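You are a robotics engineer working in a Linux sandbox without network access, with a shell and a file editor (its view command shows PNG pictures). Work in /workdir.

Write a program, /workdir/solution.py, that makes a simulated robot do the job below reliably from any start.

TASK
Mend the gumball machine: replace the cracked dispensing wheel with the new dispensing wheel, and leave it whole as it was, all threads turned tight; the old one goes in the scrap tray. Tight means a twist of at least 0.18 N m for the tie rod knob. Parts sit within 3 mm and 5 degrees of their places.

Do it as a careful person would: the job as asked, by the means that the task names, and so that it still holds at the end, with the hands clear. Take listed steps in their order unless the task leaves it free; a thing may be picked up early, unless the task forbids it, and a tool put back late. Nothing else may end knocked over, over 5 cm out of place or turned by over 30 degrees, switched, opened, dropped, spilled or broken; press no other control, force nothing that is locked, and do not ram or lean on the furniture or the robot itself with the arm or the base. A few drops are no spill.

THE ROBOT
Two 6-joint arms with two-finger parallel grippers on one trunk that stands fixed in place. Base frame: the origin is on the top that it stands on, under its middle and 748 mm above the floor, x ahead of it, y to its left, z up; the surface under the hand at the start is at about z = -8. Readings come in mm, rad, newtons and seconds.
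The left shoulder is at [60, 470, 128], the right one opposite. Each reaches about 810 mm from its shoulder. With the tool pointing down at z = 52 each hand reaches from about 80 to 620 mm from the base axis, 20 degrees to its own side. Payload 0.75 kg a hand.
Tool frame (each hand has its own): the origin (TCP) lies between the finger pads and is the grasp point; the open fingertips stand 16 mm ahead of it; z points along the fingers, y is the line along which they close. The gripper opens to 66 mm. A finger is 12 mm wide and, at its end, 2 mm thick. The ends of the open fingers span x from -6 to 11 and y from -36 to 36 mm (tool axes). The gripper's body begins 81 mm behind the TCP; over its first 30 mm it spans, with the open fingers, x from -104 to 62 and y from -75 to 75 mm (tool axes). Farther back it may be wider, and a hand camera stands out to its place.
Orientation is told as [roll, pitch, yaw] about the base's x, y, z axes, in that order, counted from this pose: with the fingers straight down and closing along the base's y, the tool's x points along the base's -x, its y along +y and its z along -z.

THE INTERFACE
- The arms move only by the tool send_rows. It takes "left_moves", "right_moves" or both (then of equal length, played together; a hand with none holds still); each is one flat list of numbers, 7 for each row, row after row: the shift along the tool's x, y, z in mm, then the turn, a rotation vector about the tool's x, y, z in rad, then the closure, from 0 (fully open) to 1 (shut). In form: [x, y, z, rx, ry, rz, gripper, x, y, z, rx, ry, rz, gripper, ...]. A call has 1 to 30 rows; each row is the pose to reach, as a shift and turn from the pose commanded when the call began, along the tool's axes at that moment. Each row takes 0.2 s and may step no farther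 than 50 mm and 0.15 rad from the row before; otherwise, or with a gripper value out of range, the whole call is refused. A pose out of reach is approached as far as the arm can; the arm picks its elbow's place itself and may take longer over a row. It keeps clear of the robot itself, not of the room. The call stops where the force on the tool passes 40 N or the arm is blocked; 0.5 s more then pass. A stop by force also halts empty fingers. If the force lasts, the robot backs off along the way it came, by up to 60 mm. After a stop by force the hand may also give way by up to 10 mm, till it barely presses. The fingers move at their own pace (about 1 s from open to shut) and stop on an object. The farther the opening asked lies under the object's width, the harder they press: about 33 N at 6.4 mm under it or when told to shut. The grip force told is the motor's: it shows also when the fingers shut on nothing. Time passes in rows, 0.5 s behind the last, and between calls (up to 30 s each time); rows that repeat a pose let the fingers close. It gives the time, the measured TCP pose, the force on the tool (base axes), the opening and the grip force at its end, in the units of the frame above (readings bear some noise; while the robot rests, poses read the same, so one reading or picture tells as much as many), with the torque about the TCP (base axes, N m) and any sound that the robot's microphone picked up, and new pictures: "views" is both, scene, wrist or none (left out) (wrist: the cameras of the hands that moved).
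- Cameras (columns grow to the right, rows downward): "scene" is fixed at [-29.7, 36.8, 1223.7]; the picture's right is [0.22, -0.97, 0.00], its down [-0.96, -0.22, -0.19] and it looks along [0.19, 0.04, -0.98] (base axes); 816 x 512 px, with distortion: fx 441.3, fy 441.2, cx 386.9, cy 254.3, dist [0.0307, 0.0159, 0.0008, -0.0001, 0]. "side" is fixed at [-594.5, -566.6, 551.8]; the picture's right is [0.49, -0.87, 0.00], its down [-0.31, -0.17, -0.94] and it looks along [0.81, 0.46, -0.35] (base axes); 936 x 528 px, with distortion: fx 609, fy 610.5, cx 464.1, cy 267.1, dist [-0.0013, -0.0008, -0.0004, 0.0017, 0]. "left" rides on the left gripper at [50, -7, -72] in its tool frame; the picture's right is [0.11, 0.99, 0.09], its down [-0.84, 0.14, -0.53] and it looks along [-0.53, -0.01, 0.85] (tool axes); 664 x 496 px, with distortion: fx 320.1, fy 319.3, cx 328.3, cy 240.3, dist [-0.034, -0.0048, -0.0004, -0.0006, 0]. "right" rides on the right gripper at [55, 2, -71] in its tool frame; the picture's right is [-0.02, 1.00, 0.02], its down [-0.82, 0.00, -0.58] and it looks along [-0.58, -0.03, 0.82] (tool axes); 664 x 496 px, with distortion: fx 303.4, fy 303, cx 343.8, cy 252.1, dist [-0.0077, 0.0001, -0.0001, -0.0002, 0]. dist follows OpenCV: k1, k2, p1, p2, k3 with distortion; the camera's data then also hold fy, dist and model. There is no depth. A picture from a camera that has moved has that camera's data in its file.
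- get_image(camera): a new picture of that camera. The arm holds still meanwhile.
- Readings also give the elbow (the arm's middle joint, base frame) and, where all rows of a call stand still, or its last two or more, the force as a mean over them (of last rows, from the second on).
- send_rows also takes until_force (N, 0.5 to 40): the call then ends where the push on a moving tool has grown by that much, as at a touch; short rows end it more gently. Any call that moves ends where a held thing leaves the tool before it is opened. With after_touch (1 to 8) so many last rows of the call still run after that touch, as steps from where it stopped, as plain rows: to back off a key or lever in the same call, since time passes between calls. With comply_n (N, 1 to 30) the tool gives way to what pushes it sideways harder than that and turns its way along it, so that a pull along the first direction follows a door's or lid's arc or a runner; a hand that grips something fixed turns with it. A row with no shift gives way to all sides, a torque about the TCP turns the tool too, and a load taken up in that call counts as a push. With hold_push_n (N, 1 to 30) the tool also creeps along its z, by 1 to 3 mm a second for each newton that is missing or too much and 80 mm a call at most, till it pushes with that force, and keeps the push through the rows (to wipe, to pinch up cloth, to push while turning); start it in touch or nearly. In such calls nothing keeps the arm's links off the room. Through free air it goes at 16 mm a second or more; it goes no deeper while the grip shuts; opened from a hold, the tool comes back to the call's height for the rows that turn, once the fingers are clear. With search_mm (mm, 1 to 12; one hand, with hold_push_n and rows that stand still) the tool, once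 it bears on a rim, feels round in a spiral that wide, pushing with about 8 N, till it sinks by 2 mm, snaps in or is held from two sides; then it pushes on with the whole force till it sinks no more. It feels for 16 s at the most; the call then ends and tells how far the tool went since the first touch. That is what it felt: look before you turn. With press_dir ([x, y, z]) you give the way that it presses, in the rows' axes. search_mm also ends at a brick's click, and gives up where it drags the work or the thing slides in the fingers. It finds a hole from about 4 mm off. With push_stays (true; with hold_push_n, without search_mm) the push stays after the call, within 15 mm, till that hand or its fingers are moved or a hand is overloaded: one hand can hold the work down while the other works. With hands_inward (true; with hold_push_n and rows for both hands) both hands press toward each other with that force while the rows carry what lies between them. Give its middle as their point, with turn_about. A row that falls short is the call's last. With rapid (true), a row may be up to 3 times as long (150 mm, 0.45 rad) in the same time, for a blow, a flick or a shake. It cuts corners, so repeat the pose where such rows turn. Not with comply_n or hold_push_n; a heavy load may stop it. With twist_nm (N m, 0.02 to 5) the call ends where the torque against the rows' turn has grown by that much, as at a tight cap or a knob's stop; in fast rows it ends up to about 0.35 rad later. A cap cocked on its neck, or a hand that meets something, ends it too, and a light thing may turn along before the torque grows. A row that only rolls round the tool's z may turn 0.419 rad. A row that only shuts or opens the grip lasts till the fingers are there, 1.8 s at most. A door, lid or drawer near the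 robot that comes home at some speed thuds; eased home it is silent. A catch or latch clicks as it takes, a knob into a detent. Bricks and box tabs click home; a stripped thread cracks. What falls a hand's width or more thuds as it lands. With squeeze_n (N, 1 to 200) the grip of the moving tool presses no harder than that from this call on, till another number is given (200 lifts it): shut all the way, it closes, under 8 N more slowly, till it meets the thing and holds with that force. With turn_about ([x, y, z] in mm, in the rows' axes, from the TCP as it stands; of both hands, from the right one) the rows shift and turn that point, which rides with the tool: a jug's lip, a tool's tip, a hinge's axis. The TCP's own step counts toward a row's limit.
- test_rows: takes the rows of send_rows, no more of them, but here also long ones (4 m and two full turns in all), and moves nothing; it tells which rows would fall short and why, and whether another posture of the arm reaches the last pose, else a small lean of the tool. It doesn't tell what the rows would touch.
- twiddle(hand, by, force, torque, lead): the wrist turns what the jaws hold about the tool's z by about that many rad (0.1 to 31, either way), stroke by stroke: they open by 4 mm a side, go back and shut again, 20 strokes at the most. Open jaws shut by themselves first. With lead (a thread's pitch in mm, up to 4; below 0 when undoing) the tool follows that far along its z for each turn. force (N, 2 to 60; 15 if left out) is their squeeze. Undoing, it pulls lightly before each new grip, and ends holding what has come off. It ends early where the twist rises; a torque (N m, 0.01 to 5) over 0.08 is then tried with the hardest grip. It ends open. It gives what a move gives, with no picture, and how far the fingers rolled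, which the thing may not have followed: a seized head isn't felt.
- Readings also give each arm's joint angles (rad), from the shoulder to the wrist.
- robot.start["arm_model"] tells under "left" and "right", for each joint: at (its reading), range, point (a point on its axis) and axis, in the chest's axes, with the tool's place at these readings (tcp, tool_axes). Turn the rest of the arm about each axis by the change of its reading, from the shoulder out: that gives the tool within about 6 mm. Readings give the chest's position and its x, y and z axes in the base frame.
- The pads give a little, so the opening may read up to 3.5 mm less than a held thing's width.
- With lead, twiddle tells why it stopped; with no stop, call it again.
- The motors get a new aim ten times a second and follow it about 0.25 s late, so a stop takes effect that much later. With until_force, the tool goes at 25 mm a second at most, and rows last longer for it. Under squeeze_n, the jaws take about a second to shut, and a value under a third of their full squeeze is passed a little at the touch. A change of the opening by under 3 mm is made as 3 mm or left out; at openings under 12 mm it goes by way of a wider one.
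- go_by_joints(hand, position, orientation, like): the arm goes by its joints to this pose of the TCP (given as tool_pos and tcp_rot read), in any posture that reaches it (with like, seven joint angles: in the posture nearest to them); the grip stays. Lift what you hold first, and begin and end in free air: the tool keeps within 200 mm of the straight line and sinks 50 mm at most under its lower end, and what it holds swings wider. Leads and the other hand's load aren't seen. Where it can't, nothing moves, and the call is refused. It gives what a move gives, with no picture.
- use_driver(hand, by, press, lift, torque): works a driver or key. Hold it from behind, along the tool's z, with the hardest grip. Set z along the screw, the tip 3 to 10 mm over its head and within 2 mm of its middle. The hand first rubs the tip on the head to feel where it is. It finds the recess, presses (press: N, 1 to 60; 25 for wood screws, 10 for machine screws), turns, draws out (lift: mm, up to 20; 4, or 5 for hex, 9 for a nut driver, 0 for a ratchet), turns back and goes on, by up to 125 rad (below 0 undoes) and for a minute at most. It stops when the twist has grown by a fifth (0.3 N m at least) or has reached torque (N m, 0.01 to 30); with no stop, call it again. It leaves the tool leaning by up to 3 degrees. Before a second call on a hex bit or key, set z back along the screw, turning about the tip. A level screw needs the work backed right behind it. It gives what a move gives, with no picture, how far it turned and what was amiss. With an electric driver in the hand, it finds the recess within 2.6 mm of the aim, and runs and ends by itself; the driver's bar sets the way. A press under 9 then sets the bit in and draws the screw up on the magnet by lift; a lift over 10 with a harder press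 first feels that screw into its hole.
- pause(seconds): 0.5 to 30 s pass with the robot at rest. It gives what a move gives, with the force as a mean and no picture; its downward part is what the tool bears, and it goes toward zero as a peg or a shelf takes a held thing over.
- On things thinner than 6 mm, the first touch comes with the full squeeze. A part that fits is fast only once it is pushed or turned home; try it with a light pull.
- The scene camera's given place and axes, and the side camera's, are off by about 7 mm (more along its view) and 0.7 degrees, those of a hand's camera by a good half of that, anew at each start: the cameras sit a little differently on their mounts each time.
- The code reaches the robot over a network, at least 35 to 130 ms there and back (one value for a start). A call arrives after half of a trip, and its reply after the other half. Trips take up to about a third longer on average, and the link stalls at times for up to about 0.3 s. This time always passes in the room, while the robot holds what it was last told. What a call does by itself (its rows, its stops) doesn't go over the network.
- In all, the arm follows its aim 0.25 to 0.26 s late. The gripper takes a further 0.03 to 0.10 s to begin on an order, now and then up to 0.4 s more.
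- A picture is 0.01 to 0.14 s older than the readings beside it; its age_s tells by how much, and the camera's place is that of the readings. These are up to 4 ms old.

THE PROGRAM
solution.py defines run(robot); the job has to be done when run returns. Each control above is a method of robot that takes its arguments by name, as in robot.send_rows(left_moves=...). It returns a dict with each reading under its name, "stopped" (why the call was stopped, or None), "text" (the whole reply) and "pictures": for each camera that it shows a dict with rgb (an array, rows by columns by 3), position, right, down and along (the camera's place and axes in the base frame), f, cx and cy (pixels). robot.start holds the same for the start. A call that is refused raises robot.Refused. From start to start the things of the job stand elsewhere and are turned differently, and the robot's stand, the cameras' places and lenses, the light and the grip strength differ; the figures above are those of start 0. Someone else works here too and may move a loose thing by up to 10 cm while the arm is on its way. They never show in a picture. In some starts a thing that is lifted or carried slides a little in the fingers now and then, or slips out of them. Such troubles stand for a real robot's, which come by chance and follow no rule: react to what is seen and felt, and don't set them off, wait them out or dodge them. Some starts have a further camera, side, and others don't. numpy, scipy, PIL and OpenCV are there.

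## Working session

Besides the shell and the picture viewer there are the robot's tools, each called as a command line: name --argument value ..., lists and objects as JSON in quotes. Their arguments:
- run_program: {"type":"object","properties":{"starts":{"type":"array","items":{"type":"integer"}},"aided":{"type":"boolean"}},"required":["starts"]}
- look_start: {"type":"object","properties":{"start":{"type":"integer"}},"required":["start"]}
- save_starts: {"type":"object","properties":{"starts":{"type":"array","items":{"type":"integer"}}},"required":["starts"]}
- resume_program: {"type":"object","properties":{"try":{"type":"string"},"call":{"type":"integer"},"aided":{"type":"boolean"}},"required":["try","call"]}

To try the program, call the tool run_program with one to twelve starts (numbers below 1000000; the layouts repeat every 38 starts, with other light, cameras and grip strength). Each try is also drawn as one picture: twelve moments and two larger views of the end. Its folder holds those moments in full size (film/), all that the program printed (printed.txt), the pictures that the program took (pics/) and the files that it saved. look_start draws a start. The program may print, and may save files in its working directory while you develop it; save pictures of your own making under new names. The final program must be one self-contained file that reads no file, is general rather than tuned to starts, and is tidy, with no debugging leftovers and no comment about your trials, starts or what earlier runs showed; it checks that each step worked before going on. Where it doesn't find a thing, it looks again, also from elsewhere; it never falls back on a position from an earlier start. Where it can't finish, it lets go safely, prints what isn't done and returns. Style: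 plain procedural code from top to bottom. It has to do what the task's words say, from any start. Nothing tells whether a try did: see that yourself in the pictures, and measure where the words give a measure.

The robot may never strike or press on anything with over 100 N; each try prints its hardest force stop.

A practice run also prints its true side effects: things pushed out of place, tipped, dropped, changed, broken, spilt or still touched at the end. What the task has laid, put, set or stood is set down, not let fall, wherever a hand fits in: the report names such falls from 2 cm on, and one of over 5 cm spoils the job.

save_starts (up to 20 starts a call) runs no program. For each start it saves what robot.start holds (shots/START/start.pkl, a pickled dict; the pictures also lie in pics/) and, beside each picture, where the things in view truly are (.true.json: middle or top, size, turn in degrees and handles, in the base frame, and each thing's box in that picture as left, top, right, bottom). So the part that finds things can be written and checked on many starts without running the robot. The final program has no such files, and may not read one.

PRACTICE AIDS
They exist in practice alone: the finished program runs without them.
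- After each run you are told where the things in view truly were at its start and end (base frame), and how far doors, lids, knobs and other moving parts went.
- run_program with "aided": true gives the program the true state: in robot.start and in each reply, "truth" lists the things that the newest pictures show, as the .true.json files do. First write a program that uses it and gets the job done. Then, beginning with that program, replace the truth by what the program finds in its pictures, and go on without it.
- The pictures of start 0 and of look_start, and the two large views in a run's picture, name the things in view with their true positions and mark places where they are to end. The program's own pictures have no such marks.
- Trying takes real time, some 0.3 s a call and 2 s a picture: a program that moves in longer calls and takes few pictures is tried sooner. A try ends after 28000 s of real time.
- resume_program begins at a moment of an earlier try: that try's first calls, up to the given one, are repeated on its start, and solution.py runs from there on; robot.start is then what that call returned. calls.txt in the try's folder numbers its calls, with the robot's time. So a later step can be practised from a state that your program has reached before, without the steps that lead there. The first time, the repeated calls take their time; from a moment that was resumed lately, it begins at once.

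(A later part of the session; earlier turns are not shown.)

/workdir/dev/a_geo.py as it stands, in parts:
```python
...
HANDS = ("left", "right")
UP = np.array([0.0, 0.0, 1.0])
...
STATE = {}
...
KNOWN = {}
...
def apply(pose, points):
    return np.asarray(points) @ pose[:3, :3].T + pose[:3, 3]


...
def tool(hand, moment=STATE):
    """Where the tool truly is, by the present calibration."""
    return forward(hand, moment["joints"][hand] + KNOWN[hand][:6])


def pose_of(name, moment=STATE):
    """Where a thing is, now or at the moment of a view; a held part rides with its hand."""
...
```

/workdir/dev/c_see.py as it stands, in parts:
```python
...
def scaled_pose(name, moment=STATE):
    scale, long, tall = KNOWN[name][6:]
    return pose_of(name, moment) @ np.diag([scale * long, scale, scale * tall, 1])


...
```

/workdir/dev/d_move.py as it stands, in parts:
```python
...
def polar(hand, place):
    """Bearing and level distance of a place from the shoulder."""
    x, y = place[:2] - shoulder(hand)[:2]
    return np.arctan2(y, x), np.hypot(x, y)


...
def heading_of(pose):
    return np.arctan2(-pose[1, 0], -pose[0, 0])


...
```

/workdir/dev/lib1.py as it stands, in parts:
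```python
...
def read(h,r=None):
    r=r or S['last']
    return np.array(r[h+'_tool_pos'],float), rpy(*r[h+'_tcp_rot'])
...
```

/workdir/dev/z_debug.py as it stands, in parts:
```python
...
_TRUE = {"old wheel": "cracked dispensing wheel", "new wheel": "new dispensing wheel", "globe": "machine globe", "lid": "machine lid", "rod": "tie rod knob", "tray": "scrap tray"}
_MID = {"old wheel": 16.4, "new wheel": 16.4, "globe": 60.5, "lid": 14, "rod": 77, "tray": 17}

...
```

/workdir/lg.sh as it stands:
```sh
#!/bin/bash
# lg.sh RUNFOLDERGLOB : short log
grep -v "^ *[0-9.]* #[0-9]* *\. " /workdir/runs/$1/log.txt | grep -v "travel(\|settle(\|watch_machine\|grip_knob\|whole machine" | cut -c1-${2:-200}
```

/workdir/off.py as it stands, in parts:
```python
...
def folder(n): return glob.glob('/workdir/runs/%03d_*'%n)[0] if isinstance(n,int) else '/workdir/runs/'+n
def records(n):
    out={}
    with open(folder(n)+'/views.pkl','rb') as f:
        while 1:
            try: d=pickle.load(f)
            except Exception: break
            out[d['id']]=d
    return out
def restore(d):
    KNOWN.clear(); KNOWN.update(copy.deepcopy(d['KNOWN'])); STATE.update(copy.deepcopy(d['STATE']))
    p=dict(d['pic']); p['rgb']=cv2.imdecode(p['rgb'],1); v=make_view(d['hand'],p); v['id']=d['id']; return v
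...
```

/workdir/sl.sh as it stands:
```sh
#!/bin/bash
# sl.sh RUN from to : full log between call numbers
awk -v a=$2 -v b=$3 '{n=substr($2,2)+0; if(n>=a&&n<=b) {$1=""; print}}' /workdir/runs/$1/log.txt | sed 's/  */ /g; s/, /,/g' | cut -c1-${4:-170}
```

run_program --starts '[3,5,6,14,17,20,31,23]' --aided true

```text
start 3: the program ran to its end; ended at 396 s after 347 calls; force stops 0; side effects: none; picture: runs/020_start3/film.png
truly, at the start (base frame, mm): new dispensing wheel middle [268.0, 180.0, 10.0], turned -69.0 degrees; machine globe middle [149.0, 10.0, 147.0], turned 88.0 degrees; machine lid middle [149.0, 10.0, 206.0], turned 88.0 degrees; tie rod knob middle [149.0, 10.0, 169.0], turned 88.0 degrees; cracked dispensing wheel middle [149.0, 10.0, 93.0], turned 88.0 degrees; gum scrap top [105.0, 270.0, -1.0], turned 105.0 degrees; scrap tray middle [105.0, 270.0, 13.0], turned 105.0 degrees; machine body middle [154.0, 10.0, 54.0], turned 88.0 degrees
truly, at the end (base frame, mm): new dispensing wheel middle [268.0, 180.0, 10.0], turned -69.0 degrees; machine globe middle [151.0, 8.0, 147.0], turned 89.0 degrees; machine lid middle [151.0, 9.0, 206.0], turned 89.0 degrees; tie rod knob middle [151.0, 10.0, 176.0], turned -17.0 degrees; cracked dispensing wheel middle [151.0, 9.0, 93.0], turned 90.0 degrees; gum scrap top [105.0, 270.0, -1.0], turned 105.0 degrees; scrap tray middle [105.0, 270.0, 13.0], turned 105.0 degrees; machine leaflet middle [-190.0, 119.0, 135.0], turned 89.0 degrees; machine body middle [156.0, 10.0, 54.0], turned 90.0 degrees
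Stopped: the rod does not go into its place. Not done: opening the machine, scrapping the cracked wheel, fitting the new wheel, closing the machine, tightening the knob.

start 5: the program ran to its end; ended at 691 s after 518 calls; force stops 0; side effects: none; picture: runs/020_start5/film.png
truly, at the start (base frame, mm): new dispensing wheel middle [30.0, -311.0, 7.0], turned -4.0 degrees; machine globe middle [170.0, -22.0, 158.0], turned -83.0 degrees; machine lid middle [170.0, -22.0, 224.0], turned -83.0 degrees; tie rod knob middle [170.0, -22.0, 183.0], turned -83.0 degrees; cracked dispensing wheel middle [170.0, -22.0, 99.0], turned -83.0 degrees; gum scrap top [229.0, -268.0, -5.0], turned -90.0 degrees; machine leaflet middle [433.0, -250.0, 125.0], turned -75.0 degrees; scrap tray middle [229.0, -268.0, 8.0], turned -90.0 degrees
truly, at the end (base frame, mm): new dispensing wheel middle [169.0, -20.0, 99.0], turned -84.0 degrees; machine globe middle [170.0, -19.0, 158.0], turned -82.0 degrees; machine lid middle [170.0, -19.0, 224.0], turned -97.0 degrees; tie rod knob middle [169.0, -20.0, 183.0], turned -54.0 degrees; cracked dispensing wheel middle [230.0, -266.0, 11.0], turned -112.0 degrees; gum scrap top [229.0, -268.0, -5.0], turned -90.0 degrees; scrap tray middle [229.0, -268.0, 8.0], turned -90.0 degrees; machine body middle [164.0, -21.0, 55.0], turned -85.0 degrees; machine leaflet middle [433.0, -250.0, 125.0], turned -75.0 degrees
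The new wheel slipped out of the fingers.
The machine is mended.

start 6: the program ran to its end; ended at 429 s after 319 calls; force stops 0; side effects: none; picture: runs/020_start6/film.png
truly, at the start (base frame, mm): new dispensing wheel middle [64.0, -194.0, 11.0], turned -24.0 degrees; machine globe middle [200.0, 81.0, 143.0], turned -105.0 degrees; machine lid middle [200.0, 81.0, 200.0], turned -105.0 degrees; tie rod knob middle [200.0, 81.0, 164.0], turned -105.0 degrees; cracked dispensing wheel middle [200.0, 81.0, 91.0], turned -105.0 degrees; gum scrap top [228.0, -187.0, 0.0], turned -107.0 degrees; machine body middle [196.0, 82.0, 53.0], turned -105.0 degrees; machine leaflet middle [488.0, -89.0, 120.0], turned -99.0 degrees; scrap tray middle [228.0, -187.0, 13.0], turned -107.0 degrees
truly, at the end (base frame, mm): new dispensing wheel middle [202.0, 79.0, 91.0], turned 14.0 degrees; machine globe middle [203.0, 79.0, 143.0], turned -105.0 degrees; machine lid middle [352.0, 199.0, 9.0], turned -59.0 degrees; tie rod knob middle [215.0, 416.0, 73.0], turned 82.0 degrees; cracked dispensing wheel middle [228.0, -188.0, 14.0], turned -120.0 degrees; gum scrap top [228.0, -187.0, 0.0], turned -107.0 degrees; scrap tray middle [228.0, -187.0, 13.0], turned -107.0 degrees; machine body middle [198.0, 81.0, 53.0], turned -105.0 degrees
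Stopped: the lid is nowhere to be seen. Not done: closing the machine, tightening the knob.

start 14: the program ran to its end; ended at 646 s after 484 calls; force stops 0; side effects: none; picture: runs/020_start14/film.png
truly, at the start (base frame, mm): new dispensing wheel middle [33.0, -113.0, 9.0], turned 80.0 degrees; machine globe middle [185.0, 52.0, 148.0], turned -102.0 degrees; machine lid middle [185.0, 52.0, 208.0], turned -102.0 degrees; tie rod knob middle [185.0, 52.0, 170.0], turned -102.0 degrees; cracked dispensing wheel middle [185.0, 52.0, 94.0], turned -102.0 degrees; gum scrap top [188.0, -181.0, -2.0], turned -95.0 degrees; machine leaflet middle [457.0, -103.0, 120.0], turned -87.0 degrees; machine body middle [180.0, 53.0, 53.0], turned -102.0 degrees; scrap tray middle [188.0, -181.0, 11.0], turned -95.0 degrees
truly, at the end (base frame, mm): new dispensing wheel middle [185.0, 54.0, 94.0], turned 140.0 degrees; machine globe middle [185.0, 54.0, 148.0], turned -102.0 degrees; machine lid middle [185.0, 55.0, 208.0], turned -102.0 degrees; tie rod knob middle [186.0, 55.0, 170.0], turned 135.0 degrees; cracked dispensing wheel middle [189.0, -180.0, 13.0], turned -110.0 degrees; gum scrap top [188.0, -181.0, -2.0], turned -95.0 degrees; scrap tray middle [188.0, -181.0, 11.0], turned -95.0 degrees; machine body middle [181.0, 56.0, 53.0], turned -102.0 degrees
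The machine is mended.

start 17: the program ran to its end; ended at 656 s after 483 calls; force stops 0; side effects: none; picture: runs/020_start17/film.png
truly, at the start (base frame, mm): new dispensing wheel middle [75.0, -295.0, 9.0], turned -79.0 degrees; machine globe middle [186.0, -59.0, 153.0], turned -89.0 degrees; machine lid middle [186.0, -59.0, 216.0], turned -89.0 degrees; tie rod knob middle [186.0, -59.0, 177.0], turned -89.0 degrees; cracked dispensing wheel middle [186.0, -59.0, 97.0], turned -89.0 degrees; gum scrap top [257.0, -300.0, -3.0], turned -89.0 degrees; scrap tray middle [257.0, -300.0, 11.0], turned -89.0 degrees; machine leaflet middle [512.0, -236.0, 120.0], turned -96.0 degrees; machine body middle [181.0, -59.0, 55.0], turned -89.0 degrees
truly, at the end (base frame, mm): new dispensing wheel middle [181.0, -51.0, 97.0], turned -95.0 degrees; machine globe middle [181.0, -52.0, 153.0], turned -95.0 degrees; machine lid middle [180.0, -51.0, 216.0], turned -92.0 degrees; tie rod knob middle [181.0, -51.0, 177.0], turned 153.0 degrees; cracked dispensing wheel middle [260.0, -298.0, 13.0], turned -121.0 degrees; gum scrap top [257.0, -300.0, -3.0], turned -89.0 degrees; scrap tray middle [257.0, -300.0, 11.0], turned -89.0 degrees; machine body middle [176.0, -51.0, 55.0], turned -95.0 degrees
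The machine is mended.

start 20: the program ran to its end; ended at 723 s after 521 calls; force stops 0; side effects: none; picture: runs/020_start20/film.png
truly, at the start (base frame, mm): new dispensing wheel middle [142.0, -109.0, 11.0], turned -126.0 degrees; machine globe middle [180.0, 14.0, 152.0], turned -89.0 degrees; machine lid middle [180.0, 14.0, 214.0], turned -89.0 degrees; tie rod knob middle [180.0, 14.0, 176.0], turned -89.0 degrees; cracked dispensing wheel middle [179.0, 14.0, 97.0], turned -89.0 degrees; gum scrap top [181.0, -263.0, -1.0], turned -105.0 degrees; machine leaflet middle [410.0, -277.0, 123.0], turned -82.0 degrees; scrap tray middle [181.0, -263.0, 13.0], turned -105.0 degrees; machine body middle [175.0, 14.0, 56.0], turned -89.0 degrees
truly, at the end (base frame, mm): new dispensing wheel middle [179.0, 13.0, 97.0], turned -88.0 degrees; machine globe middle [179.0, 13.0, 152.0], turned -88.0 degrees; machine lid middle [179.0, 14.0, 214.0], turned -96.0 degrees; tie rod knob middle [180.0, 14.0, 176.0], turned 46.0 degrees; cracked dispensing wheel middle [187.0, -272.0, 14.0], turned -102.0 degrees; gum scrap top [181.0, -263.0, -1.0], turned -105.0 degrees; scrap tray middle [181.0, -263.0, 13.0], turned -105.0 degrees; machine leaflet middle [410.0, -277.0, 123.0], turned -82.0 degrees; machine body middle [175.0, 13.0, 56.0], turned -89.0 degrees
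The lid slipped out of the fingers.
The machine is mended.

start 31: the program ran to its end; ended at 678 s after 544 calls; force stops 0; side effects: none; picture: runs/020_start31/film.png
truly, at the start (base frame, mm): new dispensing wheel middle [5.0, -159.0, 7.0], turned 57.0 degrees; machine globe middle [194.0, 56.0, 137.0], turned -88.0 degrees; machine lid middle [194.0, 56.0, 193.0], turned -88.0 degrees; tie rod knob middle [194.0, 56.0, 158.0], turned -88.0 degrees; cracked dispensing wheel middle [193.0, 56.0, 86.0], turned -88.0 degrees; gum scrap top [174.0, -127.0, -3.0], turned 175.0 degrees; machine body middle [189.0, 56.0, 48.0], turned -88.0 degrees; scrap tray middle [174.0, -127.0, 10.0], turned 175.0 degrees; machine leaflet middle [560.0, -123.0, 125.0], turned -89.0 degrees
truly, at the end (base frame, mm): new dispensing wheel middle [195.0, 40.0, 86.0], turned 16.0 degrees; machine globe middle [194.0, 41.0, 137.0], turned -99.0 degrees; machine lid middle [195.0, 41.0, 193.0], turned -104.0 degrees; tie rod knob middle [195.0, 41.0, 158.0], turned -11.0 degrees; cracked dispensing wheel middle [174.0, -124.0, 11.0], turned -89.0 degrees; gum scrap top [174.0, -127.0, -3.0], turned 175.0 degrees; scrap tray middle [174.0, -127.0, 10.0], turned 175.0 degrees; machine body middle [190.0, 42.0, 48.0], turned -100.0 degrees
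The machine is mended.

start 23: the program ran to its end; ended at 733 s after 583 calls; force stops 0; side effects: none; picture: runs/020_start23/film.png
truly, at the start (base frame, mm): new dispensing wheel middle [40.0, -127.0, 11.0], turned -88.0 degrees; machine globe middle [207.0, 70.0, 141.0], turned -102.0 degrees; machine lid middle [207.0, 70.0, 198.0], turned -102.0 degrees; tie rod knob middle [207.0, 70.0, 163.0], turned -102.0 degrees; cracked dispensing wheel middle [206.0, 70.0, 90.0], turned -102.0 degrees; gum scrap top [219.0, -195.0, 1.0], turned -100.0 degrees; machine leaflet middle [427.0, -163.0, 126.0], turned -84.0 degrees; machine body middle [202.0, 71.0, 52.0], turned -102.0 degrees; scrap tray middle [219.0, -195.0, 16.0], turned -100.0 degrees
truly, at the end (base frame, mm): new dispensing wheel middle [194.0, 47.0, 90.0], turned -93.0 degrees; machine globe middle [194.0, 46.0, 141.0], turned -92.0 degrees; machine lid middle [195.0, 46.0, 198.0], turned -101.0 degrees; tie rod knob middle [194.0, 47.0, 163.0], turned 26.0 degrees; cracked dispensing wheel middle [218.0, -195.0, 15.0], turned -100.0 degrees; gum scrap top [219.0, -195.0, 1.0], turned -100.0 degrees; scrap tray middle [219.0, -195.0, 16.0], turned -100.0 degrees; machine body middle [190.0, 47.0, 52.0], turned -91.0 degrees; machine leaflet middle [427.0, -163.0, 126.0], turned -84.0 degrees
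The machine is mended.
```

```bash
cd /workdir && python3 st.py 20; cat > yaws.py <<'E'
from off import *
# yaws.py RUN : truth of body/lid/globe yaw and body position whenever they change
for f in sys.argv[1:]:
    R=records(f); last={}; out=[]
    for i,d in R.items():
        for k,n in (('B','machine body'),('g','machine globe'),('l','machine lid')):
            t=d['truth'].get(n)
            if not t: continue
            v=np.r_[t['yaw'],t['centre'][:2] if k=='B' else (0,0)]
            if k not in last or np.abs(v-last[k]).max()>=2: out.append('#%d %s%d'%(i,k,v[0])+('(%d,%d)'%tuple(v[1:]) if k=='B' else '')); last[k]=v
    print(f,' '.join(out))
E
python3 yaws.py 020_start5 020_start23 020_start31 020_start20; for s in 5 23 31 20; do grep -E "  (transfer|unscrew|screw_in|tighten)\(" runs/020_start$s/log.txt | awk '{printf "%s %s%s; ",$2,$3,$4}'; echo; done
```

```text
3 t396.3 F17 ?w?w?t<tra#38 0.65><tra#40 x>?n?s free rod:<rod#152 0.66>S(38)(38)(38)(38)(38)(38)(38)(38)(38)(38)(38)(38)(38)(38)(111)(-1)
5 t691.1 F15 ?w?w?t?n<new#41 x>?s free rod:<rod#154 0.65>S<rod#172 0.59>(-0) lid:T(-1) glo:T(3) old:Y(-1) new:MSLIP new:M(37)(0) glo:M(2) lid:M(-0) rod:<rod#383 0.62>M(-1) tight0.36
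6 t428.9 F14 ?w?w?t?n?s free rod:S(-1) lid:T(-2) glo:T(-1) old:Y(0) new:M(0) glo:M(1) lid:<lid#287 x>AGAIN?l
14 t645.9 F13 ?w?w?t?n?s<sta#44 0.67><sta#46 x><sta#48 0.65><sta#50 x> free rod:<rod#158 0.50>S(-1)<rod#185 0.66> lid:T(-2) glo:T(0) old:Y(-0) new:M(0) new:M(0) glo:M(1) lid:M(-0) rod:M(-1) tight0.36
17 t656.1 F20 ?w?w?t?n?s free rod:S(-2) lid:T(-0) glo:T(2) old:Y(1) new:M(1) glo:M(2) lid:M(0) rod:<rod#336 0.54>M(0) tight0.36
20 t722.8 F25 ?w?w?t?n?s free rod:S(39)(3) lid:T(2) glo:T(1) old:Y(-0) new:M(0) glo:M(1) lid:MSLIP lid:M(-0) rod:M(-0) tight0.37
23 t733.1 F18 ?w?w?t?n?s free rod:<rod#150 0.48>S(0) lid:T(-1) glo:T(0) old:Y(1) new:M(1) glo:M(8)(8)(8)(9)(9)(9)(1) lid:M(0) lid:M(-0) lid:M(0) rod:M(0) tight0.36
31 t678.0 F13 ?w?w?t?n?s free rod:S(38)(0) lid:T(-3) glo:T(2) old:Y(-1) new:M(0) new:M(0) glo:M(8)(8)(1) lid:M(0) rod:M(0) tight0.36
020_start5 #2 B-83(165,-22) #2 g-83 #2 l-83 #203 l-80 #229 g-41 #345 g-82 #367 l-93 #414 l-95 #483 B-85(164,-21) #483 l-97
020_start23 #2 B-102(202,71) #2 g-102 #2 l-102 #67 B-97(198,67) #67 g-97 #67 l-97 #88 B-95(195,65) #88 g-95 #88 l-95 #115 B-90(192,61) #115 g-90 #115 l-90 #124 B-85(188,56) #124 g-85 #124 l-85 #131 B-82(185,53) #131 g-82 #131 l-82 #196 l-60 #224 g-91 #303 g-81 #351 g-79 #401 l-83 #434 g-82 #434 l-85 #481 l-92 #518 B-84(187,52) #518 g-85 #518 l-95 #550 B-87(189,49) #550 g-88 #550 l-98 #582 B-91(190,47) #582 g-92 #582 l-101
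020_start31 #2 B-88(189,56) #2 g-88 #2 l-88 #72 B-86(190,54) #72 g-86 #72 l-86 #147 B-86(191,50) #210 l-120 #233 g-58 #344 g-85 #395 l-90 #510 B-92(194,46) #510 g-90 #510 l-95 #517 B-90(192,44) #517 g-88 #517 l-93 #524 B-99(189,42) #524 g-97 #524 l-102 #543 g-99 #543 l-104
020_start20 #2 B-89(175,14) #2 g-89 #2 l-89 #216 l-60 #227 l-67 #249 g-39 #258 g-41 #334 g-89 #369 l-95
#51 unscrew(right); #152 transfer(leftrod; #193 transfer(leftlid; #220 transfer(leftglobe; #248 transfer(rightold; #282 transfer(rightnew; #330 transfer(leftglobe; #358 transfer(leftlid; #381 transfer(leftrod; #412 screw_in(right); #502 tighten(right); 
#49 unscrew(left); #148 transfer(leftrod; #182 transfer(leftlid; #212 transfer(leftglobe; #238 transfer(rightold; #263 transfer(rightnew; #295 transfer(leftglobe; #392 transfer(leftlid; #455 transfer(leftrod; #479 screw_in(left); #565 tighten(left); 
#51 unscrew(left); #149 transfer(leftrod; #199 transfer(leftlid; #220 transfer(leftglobe; #250 transfer(rightold; #279 transfer(rightnew; #335 transfer(leftglobe; #386 transfer(leftlid; #409 transfer(leftrod; #440 screw_in(left); #529 tighten(left); 
#50 unscrew(left); #159 transfer(leftrod; #206 transfer(leftlid; #237 transfer(leftglobe; #265 transfer(rightold; #295 transfer(rightnew; #322 transfer(leftglobe; #348 transfer(leftlid; #382 transfer(leftrod; #414 screw_in(left); #506 tighten(left); 
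```

```bash
cd /workdir && ./lg.sh 020_start3 170 | grep -E "stand|CAL|tray" | head -20; ./lg.sh 020_start14 170 | grep -E "stand" | head -20; ./lg.sh 020_start6 170 | tail -32 | head -14
```

```text
  51.8 #36  CAL left [ -6.04   4.99   2.57   2.67 -36.92 -15.5    0.54  -3.23   7.24  -3.85   0.78  -2.87]
  51.8 #36  CAL right [-12.34  -5.21   2.15   6.87   2.37  -6.17  -0.31  -8.03   5.54  -2.18  -1.52   1.96]
  51.8 #36  CAL machine [153.8 9.6 -4.6 | 0.0 0.0 -2.4 | 0.897 1.00 1.00] lid [153.8 9.6 192.9 | 0.0 0.0 -2.4 | 0.897 1.00 1.00] ERR [ 4.8 -0.4 -0.5] yaw 88.0 tilt 0
  51.8 #36  search(tray )
  53.3 #38    recognize(tray v38) -> sight(0.65 n80) [-170.5 -38.4 -4.6 | 0.0 0.0 -2.1 | 1.012 1.14 0.99] ERR [-275.5 -308.4   -0.6] yaw 105.0 tilt 0
  57.6 #40    locate(tray v40  20 0.70) -> None [-170.5 -38.4 -4.6 | 0.0 0.0 -2.1 | 1.012 1.14 0.99] ERR [-275.5 -308.4   -0.6] yaw 105.0 tilt 0
  58.9 #42    recognize(tray v42) -> sight(0.94 n117) [111.7 271.4 -4.6 | 0.0 0.0 -76.0 | 0.991 0.98 1.00] ERR [ 6.7  1.4 -0.8] yaw 105.0 tilt 0
  58.9 #43    locate(tray v43  20 0.70) -> sight(0.97 n118) [111.7 271.5 -4.6 | 0.0 0.0 -76.0 | 0.991 0.98 1.00] ERR [ 6.7  1.5 -0.8] yaw 105.0 tilt 0
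  62.1 #46  search(stand )
  65.8 #48    recognize(stand v48) -> sight(0.97 n72) [158.2 -326.5 -4.6 | 0.0 0.0 2.5 | 0.905 1.00 0.97]
  68.4 #50    locate(stand v50  20 0.70) -> sight(0.89 n53) [159.1 -324.4 -4.6 | 0.0 0.0 2.4 | 0.885 1.00 0.94]
  68.4 #50  inspect(right stand 190 )
  75.0 #54    locate(stand v52,v54  28 0.60) -> sight(1.00 n113) [158.3 -327.2 -4.7 | 0.0 0.0 2.5 | 0.903 1.00 0.97]
 223.0 #159    into_stand(right rod)
  59.1 #43  search(stand )
  59.1 #44    recognize(stand v44) -> sight(0.67 n42) [14.5 16.5 -6.0 | 0.0 0.0 -35.5 | 1.036 1.00 1.09]
  62.0 #46    locate(stand v46  20 0.70) -> None [14.5 16.5 -6.0 | 0.0 0.0 -35.5 | 1.036 1.00 1.09]
  64.4 #48    recognize(stand v48) -> sight(0.65 n37) [33.4 -87.9 -6.1 | 0.0 0.0 2.3 | 0.825 1.00 0.97]
  67.4 #50    locate(stand v50  20 0.70) -> None [33.4 -87.9 -6.1 | 0.0 0.0 2.3 | 0.825 1.00 0.97]
  70.7 #52    recognize(stand v52) -> sight(1.00 n54) [237.7 390.0 -6.0 | 0.0 0.0 -6.3 | 0.913 1.00 1.00]
  73.3 #54    locate(stand v54  20 0.70) -> sight(0.99 n71) [237.9 390.8 -6.0 | 0.0 0.0 -6.4 | 0.916 1.00 1.00]
  73.3 #54  inspect(left stand 190 )
  79.8 #58    locate(stand v56,v58  28 0.60) -> sight(0.96 n104) [237.0 390.5 -6.1 | 0.0 0.0 -6.4 | 0.906 1.00 1.00]
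 224.4 #165    into_stand(left rod)
 252.5 #185    into_stand -> sight(0.66 n111) 
 356.2 #262    take(left globe)
 359.5 #264      recognize(globe v264 ) -> sight(0.92 n127) [440.5 199.3 -2.5 | 0.0 0.0 20.0 | 0.862 1.00 1.00] ERR [-4.5  1.3  0.7] yaw -70.0 tilt 0
 364.9 #268    lift(left globe)
 366.1 #269    into_machine(left globe)
 366.1 #269      put(left globe  [-0.27]  3.50 )
 370.1 #272        locate(globe v272  20 0.35) -> sight(0.93 n163) [197.4 86.5 116.8 | 0.8 -0.9 -16.1 | 0.862 1.00 1.00] ERR [-4.5  3.7  1.9] yaw -106.0 tilt 1
 373.8 #276        lower(left P[198.2  82.2 202.1] h-1.23 l0.46 )
 378.7 #282        lower -> 0.97 
 382.0 #285      locate(globe v285  20) -> sight(0.95 n130) [198.8 82.1 92.1 | 0.1 0.1 -15.4 | 0.862 1.00 1.00] ERR [-4.2  3.   1.2] yaw -105.0 tilt 0
 382.0 #285    into_machine -> True 
 382.0 #285  transfer(left lid )
 382.0 #285    take(left lid)
 386.4 #287      recognize(lid v287 ) -> None [281.3 259.1 -4.2 | 0.0 0.0 30.2 | 0.862 1.00 1.00] ERR [-70.7  60.1  -1.1] yaw -59.0 tilt 0
 386.4 #287      find_again(left lid)
```

```bash
cd /workdir && ./lg.sh 020_start3 170 | grep -E "rod" | head -12;  ./lg.sh 020_start6 170 | tail -18 ; ./lg.sh 020_start6 170 | grep -E "free_spot|onto"; python3 off.py 020_start3 2 664 52:stand 54:stand 50:stand 48:stand
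```

```text
 196.3 #139    rod_is_free(left)
 198.9 #143    rod_is_free -> True 
 209.7 #150  transfer(right rod )
 209.7 #150    take(right rod)
 212.2 #152      locate(rod v152  20 0.35) -> sight(0.66 n56) [155.0 9.1 244.6 | 0.0 0.0 -1.0 | 0.897 1.00 1.00] ERR [  4.   -0.9 137.6] yaw -16.0 tilt 0
 218.6 #158    lift(right rod)
 223.0 #159    into_stand(right rod)
 225.6 #162      locate(rod v162,v161  20 0.35) -> sight(0.83 n147) [154.2 9.0 368.9 | 1.0 -0.7 -0.9 | 0.897 1.00 1.00] ERR [  2.4  -1.2 135.9] yaw -16.0 tilt 1
 228.7 #163      put(right rod    21.75)
 235.0 #165        locate(rod v165  20 0.35) -> sight(0.86 n147) [157.7 -325.6 197.3 | 0.0 -1.1 -120.0 | 0.897 1.00 1.00] ERR [  2.3  -4.7 135.3] yaw -135.0 tilt 1
 243.6 #176        locate(rod v176  20 0.35) -> sight(0.86 n148) [158.3 -328.1 193.6 | 0.2 0.9 -119.9 | 0.897 1.00 1.00] ERR [  7.4  -4.3 135.7] yaw -135.0 tilt 3
 252.4 #187        locate(rod v187  20 0.35) -> sight(0.89 n148) [157.6 -327.2 191.7 | 0.2 1.0 -120.3 | 0.897 1.00 1.00] ERR [  6.8  -5.5 135.8] yaw -136.0 tilt 3
 386.4 #287        sight_machine(left)
 390.2 #290          locate(machine v290  20) -> sight(0.88 n97) [198.5 82.5 -2.6 | 0.0 0.0 -15.4 | 0.862 1.00 1.00]
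 390.2 #290        search(lid )
 392.9 #292          recognize(lid v292) -> sight(0.90 n27) [347.7 201.7 -2.5 | 0.0 0.0 30.2 | 0.862 1.00 1.00] ERR [-4.3  2.7  0.6] yaw -59.0 tilt 0
 395.3 #294          locate(lid v294  20 0.70) -> sight(1.00 n30) [347.0 203.0 -2.3 | 0.0 0.0 30.2 | 0.862 1.00 1.00] ERR [-5.   4.   0.8] yaw -59.0 tilt 0
 400.0 #296          recognize(lid v296) -> sight(1.00 n35) [349.5 200.6 -2.3 | 0.0 0.0 30.2 | 0.862 1.00 1.00] ERR [-2.5  1.6  0.8] yaw -59.0 tilt 0
 404.8 #298          locate(lid v298  20 0.70) -> sight(0.97 n29) [347.2 202.4 -2.3 | 0.0 0.0 30.2 | 0.862 1.00 1.00] ERR [-4.8  3.4  0.8] yaw -59.0 tilt 0
 406.7 #300          recognize(lid v300) -> sight(0.87 n26) [346.8 203.7 -2.5 | 0.0 0.0 30.2 | 0.862 1.00 1.00] ERR [-5.2  4.7  0.6] yaw -59.0 tilt 0
 408.6 #302          locate(lid v302  20 0.70) -> sight(0.97 n29) [347.0 202.1 -2.5 | 0.0 0.0 30.2 | 0.862 1.00 1.00] ERR [-5.   3.1  0.6] yaw -59.0 tilt 0
 410.6 #304          recognize(lid v304) -> sight(1.00 n34) [346.8 202.8 -2.5 | 0.0 0.0 30.2 | 0.862 1.00 1.00] ERR [-5.2  3.8  0.6] yaw -59.0 tilt 0
 412.5 #306          locate(lid v306  20 0.70) -> sight(1.00 n31) [346.9 202.4 -2.3 | 0.0 0.0 30.2 | 0.862 1.00 1.00] ERR [-5.1  3.4  0.7] yaw -59.0 tilt 0
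 414.0 #308          recognize(lid v308) -> sight(1.00 n31) [346.9 202.4 -2.4 | 0.0 0.0 30.2 | 0.862 1.00 1.00] ERR [-5.1  3.4  0.7] yaw -59.0 tilt 0
 415.5 #310          locate(lid v310  20 0.70) -> sight(0.97 n29) [347.3 202.6 -2.3 | 0.0 0.0 30.2 | 0.862 1.00 1.00] ERR [-4.7  3.6  0.8] yaw -59.0 tilt 0
 417.8 #312          recognize(lid v312) -> sight(0.97 n34) [348.1 200.8 -2.3 | 0.0 0.0 30.2 | 0.862 1.00 1.00] ERR [-3.9  1.8  0.7] yaw -59.0 tilt 0
 420.2 #314          locate(lid v314  20 0.70) -> sight(0.90 n27) [346.9 202.3 -2.3 | 0.0 0.0 30.2 | 0.862 1.00 1.00] ERR [-5.1  3.3  0.8] yaw -59.0 tilt 0
 423.3 #316          recognize(lid v316) -> sight(1.00 n32) [348.7 200.1 -2.3 | 0.0 0.0 30.2 | 0.862 1.00 1.00] ERR [-3.3  1.1  0.8] yaw -59.0 tilt 0
 426.6 #318          locate(lid v318  20 0.70) -> sight(1.00 n30) [346.5 202.5 -2.2 | 0.0 0.0 30.2 | 0.862 1.00 1.00] ERR [-5.5  3.5  0.9] yaw -59.0 tilt 0
 428.9 #319  END cpu 17
 227.2 #163  find_free_spot(left lid)
 232.8 #165  find_free_spot -> [280.   260.    -2.48] 
 242.6 #173    onto_table(left lid [280.   260.    -2.48])
 254.2 #183    onto_table -> sight(1.00 n82) 
 254.2 #183  find_free_spot(left globe)
 262.9 #187  find_free_spot -> [440.   200.    -2.48] 
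 273.3 #195    onto_table(left globe [440.   200.    -2.48])
 285.5 #205    onto_table -> sight(0.91 n129) 
```

View /workdir/pics/c.png

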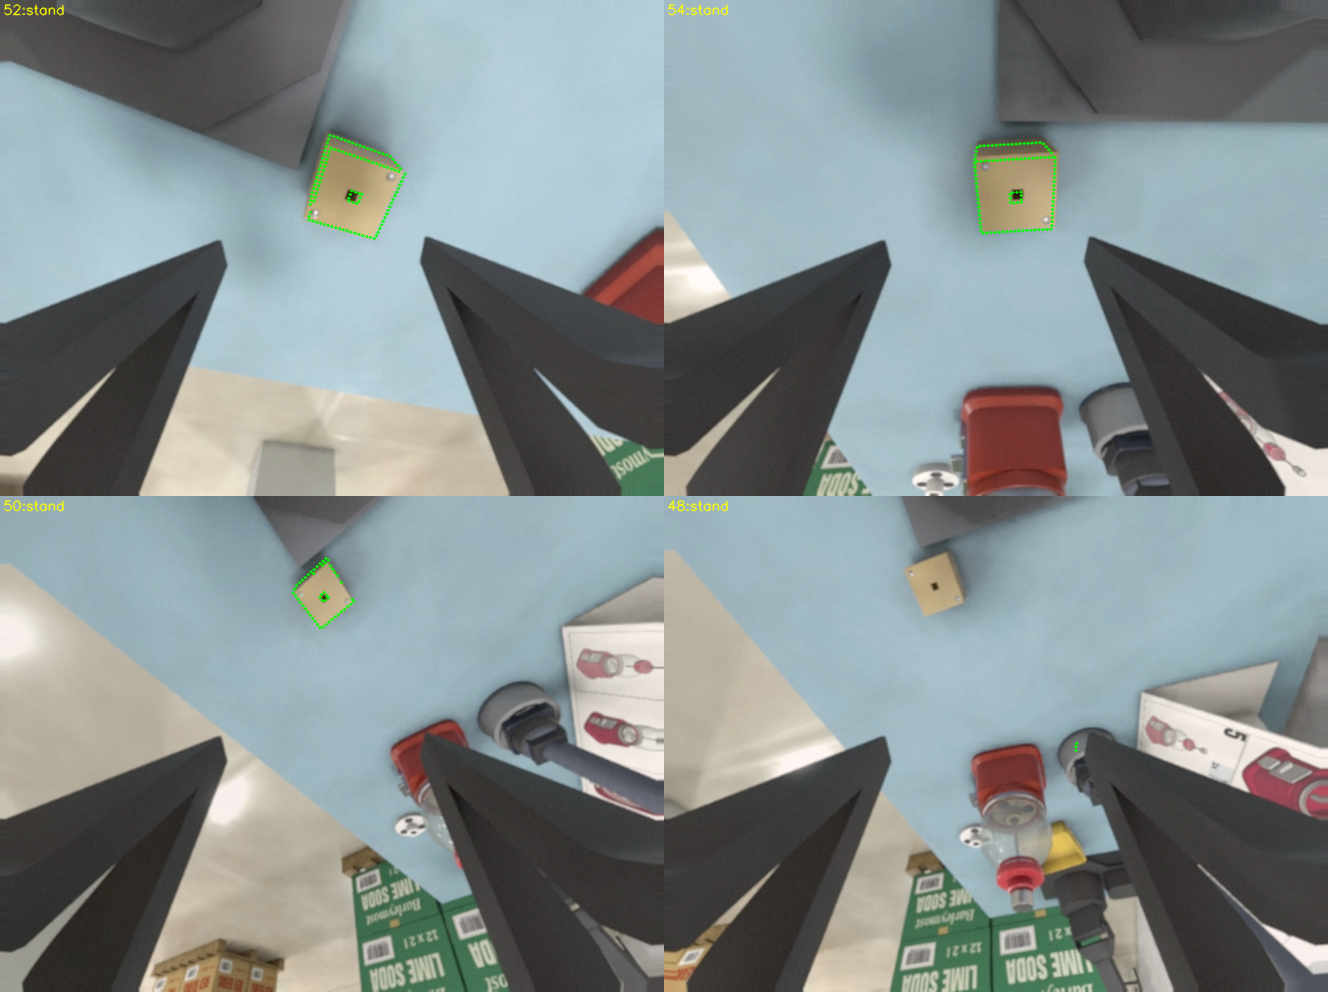

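```bash
cd /workdir && ./sl.sh 020_start3 164 187 150; ./lg.sh 020_start3 170 | grep -E "locate\(rod" | cut -c38-150 | tail -14
```

```text
 #164 . r n28 P[ 153.3 -322.1 202.1] h-0.72 l0.77 F[-0.5,0.3,1.4] T[-0.05,-0.04,0.11] gap 26.8 gf 33
 #165 locate(rod v165 20 0.35) -> sight(0.86 n147) [157.7 -325.6 197.3 | 0.0 -1.1 -120.0 | 0.897 1.00 1.00] ERR [ 2.3 -4.7 135.3] yaw -135.0 tilt 1
 #165 settle(right P[ 154. -323.6 192.4] h-0.70 l0.75 0.80 5.00 [ 93.75 0.03 108.14])
 #166 . r n2 P[ 153.4 -322.9 191.8] h-0.70 l0.75 F[-0.9,0.2,1.4] T[-0.06,-0.04,0.02] gap 26.8 gf 33
 #167 . r n1 P[ 154.1 -323. 190. ] h-0.71 l0.75 F[-1.0,3.3,1.0] T[-0.05,0.06,-0.1] gap 26.8 gf 33
 #168 . r n1 P[ 153.7 -323.7 192.4] h-0.71 l0.75 F[0.7,0.5,-3.0] T[0.12,0.09,0.02] gap 26.8 gf 33
 #168 lower(right P[ 154. -323.6 146.6] h-0.70 l0.75 )
 #169 . r n1 P[ 154. -323.8 190.9] h-0.71 l0.75 F[0.0,-0.1,2.1] T[-0.02,-0.06,-0.02] gap 26.8 gf 33
 #170 . r n1 P[ 153.7 -323.4 187.9] h-0.70 l0.76 F[-0.6,0.6,1.0] T[-0.07,0.11,0.0] gap 26.8 gf 33
 #171 . r n1 P[ 154.5 -324. 184.6] h-0.71 l0.75 F[-1.1,1.3,0.4] T[-0.05,0.03,0.0] gap 26.8 gf 33
 #172 . r n1 P[ 154.9 -323.9 184.2] h-0.71 l0.76 F[-1.5,-0.9,10.0] T[-0.11,0.3,0.08] gap 26.8 gf 33
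 #173 . r n1 P[ 155.3 -324.1 184.2] h-0.71 l0.76 F[-1.1,0.9,8.2] T[-0.04,0.19,0.08] gap 26.8 gf 33
 #173 lower -> 37.56
 #174 . r n2 P[ 154.1 -322.1 194.1] h-0.70 l0.75 F[-0.4,0.2,-3.6] T[0.12,-0.06,0.0] gap 26.8 gf 33
 #174 travel(right P[ 154. -323.6 196.4] h-0.70 l0.75)
 #175 . r n3 P[ 154.1 -324.7 198.4] h-0.70 l0.74 F[-0.1,0.9,1.3] T[-0.11,-0.04,0.02] gap 26.8 gf 33
 #176 locate(rod v176 20 0.35) -> sight(0.86 n148) [158.3 -328.1 193.6 | 0.2 0.9 -119.9 | 0.897 1.00 1.00] ERR [ 7.4 -4.3 135.7] yaw -135.0 tilt 3
 #176 settle(right P[ 154. -323.7 192.2] h-0.71 l0.76 0.80 5.00 [ 93.99 -0.9 107.61])
 #177 . r n2 P[ 153.8 -324.3 190.1] h-0.71 l0.75 F[1.1,0.7,1.3] T[-0.1,0.04,-0.01] gap 26.8 gf 33
 #178 . r n1 P[ 154.1 -323.1 191.3] h-0.71 l0.76 F[0.7,-2.4,-2.7] T[0.04,0.07,0.02] gap 26.8 gf 33
 #179 . r n1 P[ 153.7 -323.1 192.5] h-0.71 l0.76 F[1.0,0.6,-2.7] T[0.05,0.09,0.02] gap 26.8 gf 32
 #179 lower(right P[ 154. -323.7 146.4] h-0.71 l0.76 )
 #180 . r n1 P[ 153.4 -324.1 189.6] h-0.70 l0.76 F[0.1,3.3,0.7] T[0.01,-0.07,-0.03] gap 26.8 gf 33
 #181 . r n1 P[ 153.3 -325.3 187. ] h-0.72 l0.76 F[0.7,-0.3,1.7] T[-0.09,-0.06,0.04] gap 26.8 gf 33
 #182 . r n1 P[ 154.5 -325.4 184.2] h-0.72 l0.76 F[-0.6,0.6,3.1] T[0.0,0.0,-0.04] gap 26.8 gf 33
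 #183 . r n1 P[ 155.4 -325.1 184.1] h-0.72 l0.77 F[-0.6,-1.2,13.4] T[-0.18,0.33,0.05] gap 26.8 gf 33
 #184 . r n1 P[ 155.3 -325.2 184.1] h-0.72 l0.77 F[-0.4,-0.6,10.3] T[-0.15,0.23,0.04] gap 26.8 gf 33
 #184 lower -> 37.69
 #185 . r n2 P[ 152.9 -322. 193.7] h-0.70 l0.75 F[0.4,1.2,-3.5] T[0.12,-0.05,0.05] gap 26.8 gf 33
 #185 travel(right P[ 154. -323.7 196.2] h-0.71 l0.76)
 #186 . r n3 P[ 153.3 -323.8 196.3] h-0.72 l0.76 F[0.4,0.2,0.9] T[-0.08,0.01,0.04] gap 26.8 gf 33
 #187 locate(rod v187 20 0.35) -> sight(0.89 n148) [157.6 -327.2 191.7 | 0.2 1.0 -120.3 | 0.897 1.00 1.00] ERR [ 6.8 -5.5 135.8] yaw -136.0 tilt 3
 #187 settle(right P[ 151.3 -321.5 192. ] h-0.72 l0.77 0.80 5.00 [ 95.66 -1.82 105.89])
0 0.35) -> sight(0.89 n148) [157.6 -327.2 191.7 | 0.2 1.0 -120.3 | 0.897 1.00 1.00] ERR [  6.8  -5.5 135.8] yaw -
0 0.35) -> sight(0.90 n147) [158.7 -329.4 192.2 | 0.4 0.7 -120.3 | 0.897 1.00 1.00] ERR [  6.5  -5.9 136.3] yaw -
0 0.35) -> sight(0.92 n146) [158.7 -327.4 192.0 | 0.8 0.5 -120.2 | 0.897 1.00 1.00] ERR [  5.3  -6.4 136. ] yaw -
0 0.35) -> sight(0.91 n148) [158.7 -327.6 192.4 | 1.1 1.5 -120.1 | 0.897 1.00 1.00] ERR [  7.4  -6.9 136.5] yaw -
0 0.35) -> sight(0.90 n147) [158.9 -328.9 193.6 | 0.5 0.1 -119.9 | 0.897 1.00 1.00] ERR [  5.   -5.5 136.7] yaw -
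0 0.35) -> sight(0.89 n147) [158.8 -329.0 192.2 | 2.5 2.5 -120.1 | 0.897 1.00 1.00] ERR [  7.9  -8.1 136.2] yaw -
0 0.35) -> sight(0.89 n148) [158.6 -327.2 192.3 | 1.0 0.8 -119.7 | 0.897 1.00 1.00] ERR [  3.5  -3.3 135.4] yaw -
0 0.35) -> sight(0.90 n146) [158.2 -328.6 191.4 | -0.3 0.2 -119.6 | 0.897 1.00 1.00] ERR [  3.4  -2.3 136.5] yaw 
0 0.35) -> sight(0.91 n147) [158.1 -327.2 192.7 | -0.1 -0.2 -120.0 | 0.897 1.00 1.00] ERR [  2.9  -3.1 136.7] yaw
0 0.35) -> sight(0.90 n147) [158.4 -328.5 192.9 | 0.1 0.1 -120.1 | 0.897 1.00 1.00] ERR [  3.5  -3.6 136.9] yaw -
0 0.35) -> sight(0.90 n146) [158.2 -327.4 193.4 | 0.9 1.1 -119.8 | 0.897 1.00 1.00] ERR [  6.5  -5.5 136.4] yaw -
0 0.35) -> sight(0.88 n147) [158.6 -328.1 191.2 | 0.6 0.5 -119.7 | 0.897 1.00 1.00] ERR [  5.2  -4.8 136.3] yaw -
35) -> sight(0.82 n131) [156.9 8.8 367.6 | -1.9 0.2 -1.2 | 0.897 1.00 1.00] ERR [  5.1   6.1 136.6] yaw -17.0 til
35) -> sight(0.83 n139) [156.0 12.9 360.5 | -0.9 0.5 -1.3 | 0.897 1.00 1.00] ERR [  5.7   2.  136.5] yaw -18.0 ti
```

```bash
cd /workdir && sed -i 's/"rod": 77/"rod": -77/' dev/z_debug.py && cat tcal.py | head -60; cat > t5.py <<'E'
from off import *
import re
for s in (3,5,6,14,17,20,23,31):
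    f='020_start%d'%s; R=records(f); L=open(folder(f)+'/log.txt').read()
    ids=re.findall(r'locate\(rod v(\d+)(?:,v(\d+))?',L); o=[]
    for a,b in ids:
        d=R[int(a)]; v=restore(d); t=d['truth'].get('tie rod knob')
        if not t: continue
        near=np.linalg.norm(pose_of('rod')[:2,3]-KNOWN['stand'][:2])<40
        e=(apply(scaled_pose('rod'),-77*UP)-t['centre']).round(1)
        o.append(('S' if near else 'M')+('h' if 'rod' in STATE['held'] else '')+'(%.1f,%.1f,%.1f)'%tuple(e))
    h=[h for h in HANDS if polar(h,KNOWN['stand'])[1]<450][0]
    print(s,'r%d'%polar(h,KNOWN['stand'])[1],' '.join(o[:9]))
E
python3 t5.py
```

```text
# truth-constrained calibration study: camera-frame position of each seen thing vs. truth
from off import *
import re
from scipy.optimize import least_squares
TN={"old wheel":"cracked dispensing wheel","new wheel":"new dispensing wheel","lid":"machine lid","rod":"tie rod knob","whole machine":"tie rod knob","globe":"machine globe"}
MID={"old wheel":16.4,"new wheel":16.4,"lid":14,"rod":77,"whole machine":193.7,"globe":60.5}
def gather(run):
    R=records(run); out=[]; t=open(folder(run)+'/log.txt').read()
    sc=[d['truth']['tie rod knob']['size'][2] for d in R.values() if 'tie rod knob' in d['truth']][0]/154
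    last=R[max(R)]['KNOWN']; sc=last['machine'][6]
    for name,ids in re.findall(r'(?:locate|recognize)\(([a-z ]+) ([v0-9,]+).*-> sight',t):
        if name not in TN: continue
        for i in map(int,re.findall(r'\d+',ids)):
            if TN[name] not in R[i]['truth']: continue
            v=restore(R[i]); tr=R[i]['truth'][TN[name]]
            if name=='whole machine':
                for h in HANDS: KNOWN[h]=last[h].copy()
                KNOWN[name]=last[name].copy()
            if not KNOWN[name][:2].any(): continue
            s=locate(name,[v],[10,10,10,.005,.005,.1] if name!='rod' else [5,5,5,.03,.03],20,.6)
            if s: out.append((v['hand'],name,i,v['joints'][v['hand']],apply(to_camera(v,name),MID[name]*UP),np.array(tr['centre'],float),name in v['held']))
    return dict(obs=out,arm=STATE['arm'],mount=STATE['mount'],cal={h:last[h] for h in HANDS})
if __name__=='__main__':
    for run in sys.argv[1:]: pickle.dump(gather(run),open(folder(run)+'/obs.pkl','wb'))
3 r173 M(4.8,-1.3,-1.5) Mh(3.1,-1.7,-1.0) Sh(3.6,-3.4,-2.9) Sh(5.7,-3.8,-2.6) Sh(5.6,-5.4,-2.4) Sh(5.4,-5.4,-1.9) Sh(4.6,-4.9,-2.1) Sh(5.0,-4.8,-1.7) Sh(4.8,-4.5,-1.5)
5 r185 M(-0.9,3.7,0.3) Mh(-5.2,4.3,-0.5) Sh(-11.8,-0.2,-0.3) S(-9.4,-0.8,-1.0) S(-10.7,-0.2,-1.0) Mh(-3.8,0.1,2.9) M(-0.9,2.9,2.6)
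6 r159 M(-3.7,2.5,0.6) Mh(-3.2,4.2,-1.2) Sh(-3.2,2.7,-1.4) S(-4.2,2.6,-1.9)
14 r193 M(-4.6,-1.7,0.6) Mh(-3.9,-2.1,-1.8) Sh(-4.0,-1.2,2.5) S(-5.1,1.7,-2.4) S(-1.7,2.2,-3.0) Mh(-2.3,-4.3,-2.9) M(-3.9,-1.5,1.4)
17 r218 M(-4.1,-1.2,-0.7) Mh(-5.8,-0.1,-0.5) Sh(-5.9,-0.6,-2.5) S(-5.5,-1.8,-1.9) S(-2.4,1.4,-3.3) Mh(-6.7,0.7,-4.2) M(-1.0,-2.4,2.6)
20 r210 M(-5.7,4.2,-1.6) Mh(-7.5,4.4,-0.6) Sh(-9.9,2.1,-0.7) Sh(-8.8,1.7,-1.7) S(-9.8,2.2,2.1) S(-9.3,3.0,-1.7) Mh(-5.0,3.2,-0.4) M(-7.0,2.4,1.7)
23 r220 M(2.3,-1.7,-1.3) Mh(0.4,-0.2,0.2) Sh(0.5,-3.6,0.3) S(3.0,-3.7,-0.2) S(3.1,-3.9,-0.1) Mh(1.2,-3.7,-1.0) M(2.9,-3.7,1.0)
31 r183 M(3.8,-1.3,-0.8) Mh(2.2,-1.6,-0.1) Sh(4.6,-2.5,1.5) Sh(1.9,-7.3,2.6) S(4.8,-2.3,1.0) S(4.9,-2.4,0.9) Mh(3.2,-3.6,-0.5) M(1.6,-4.5,2.4)
```

```bash
cd /workdir && cat > t6.py <<'E'
from off import *
import re
for f in ('020_start3','018_start0'):
    R=records(f); L=open(folder(f)+'/log.txt').read(); X=[]
    for a,p,t in re.findall(r'locate\(rod v(\d+) .*-> sight.*?\[(.*?)\|(.*?)\|',L):
        d=R[int(a)]; v=restore(d)
        if 'rod' not in STATE['held']: continue
        p=np.array(p.split(),float); t=np.array(t.split(),float)[:2]; T=d['truth']['tie rod knob']
        if np.linalg.norm(p[:2]-KNOWN['stand'][:2])>40: continue
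        mid=p[:2]-77*KNOWN['rod'][6]*np.radians([t[1],-t[0]])
        X.append(np.r_[t,T['tilt'],mid-T['centre'][:2]]); hd=heading_of(tool(d['hand'])); q=STATE['joints'][d['hand']]
    X=np.array(X); print(X)
    g=np.stack(np.meshgrid(*[np.arange(-4,4,.1)]*2),-1).reshape(-1,2)
    c=((np.linalg.norm(X[None,:,:2]+g[:,None],axis=2)-X[:,2])**2).mean(1); print(f,'bias',g[c.argmin()],c.min()**.5,'heading',hd,'q',q)
E
python3 t6.py; python3 off.py 020_start3 3 500 161:rod 162:rod 165:rod 176:rod 187:rod 152:rod,lid
```

```text
[[ 0.   -1.1   1.    5.03 -4.6 ]
 [ 0.2   0.9   3.    5.22 -3.86]
 [ 0.2   1.    3.    4.39 -4.96]
 [ 0.4   0.7   3.    4.86 -4.92]
 [ 0.8   0.5   3.    4.1  -4.44]
 [ 1.1   1.5   4.    3.89 -4.27]
 [ 0.5   0.1   2.    4.78 -4.3 ]
 [ 2.5   2.5   2.    1.79 -1.99]
 [ 1.    0.8   1.    1.64 -0.99]
 [-0.3   0.2   1.    2.96 -2.96]
 [-0.1  -0.2   1.    3.34 -3.32]
 [ 0.1   0.1   1.    3.28 -3.38]
 [ 0.9   1.1   3.    3.87 -3.32]
 [ 0.6   0.5   2.    4.   -3.38]]
020_start3 bias [-1.   1.4] 0.9371852976532294 heading -0.7212136862606824 q [ 1.68 -0.31  2.25 -0.6   1.84  2.41]
[[-1.1   0.2   2.   -0.17  2.92]
 [-1.   -0.5   2.    0.77  3.26]
 [-1.4  -1.1   3.    2.08  2.32]
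 [-1.6  -1.8   4.    4.02  2.95]
 [-0.2  -1.4   3.    2.78  5.83]
 [-0.9  -1.8   4.    3.52  4.09]
 [ 0.7   0.6   0.   -1.41  8.04]
 [-0.7  -0.2   2.   -0.03  4.16]]
018_start0 bias [-0.8 -1.1] 0.35487545652843877 heading -0.8224348303046173 q [-0.86 -0.73  2.37 -0.06  0.93 -0.1 ]
```

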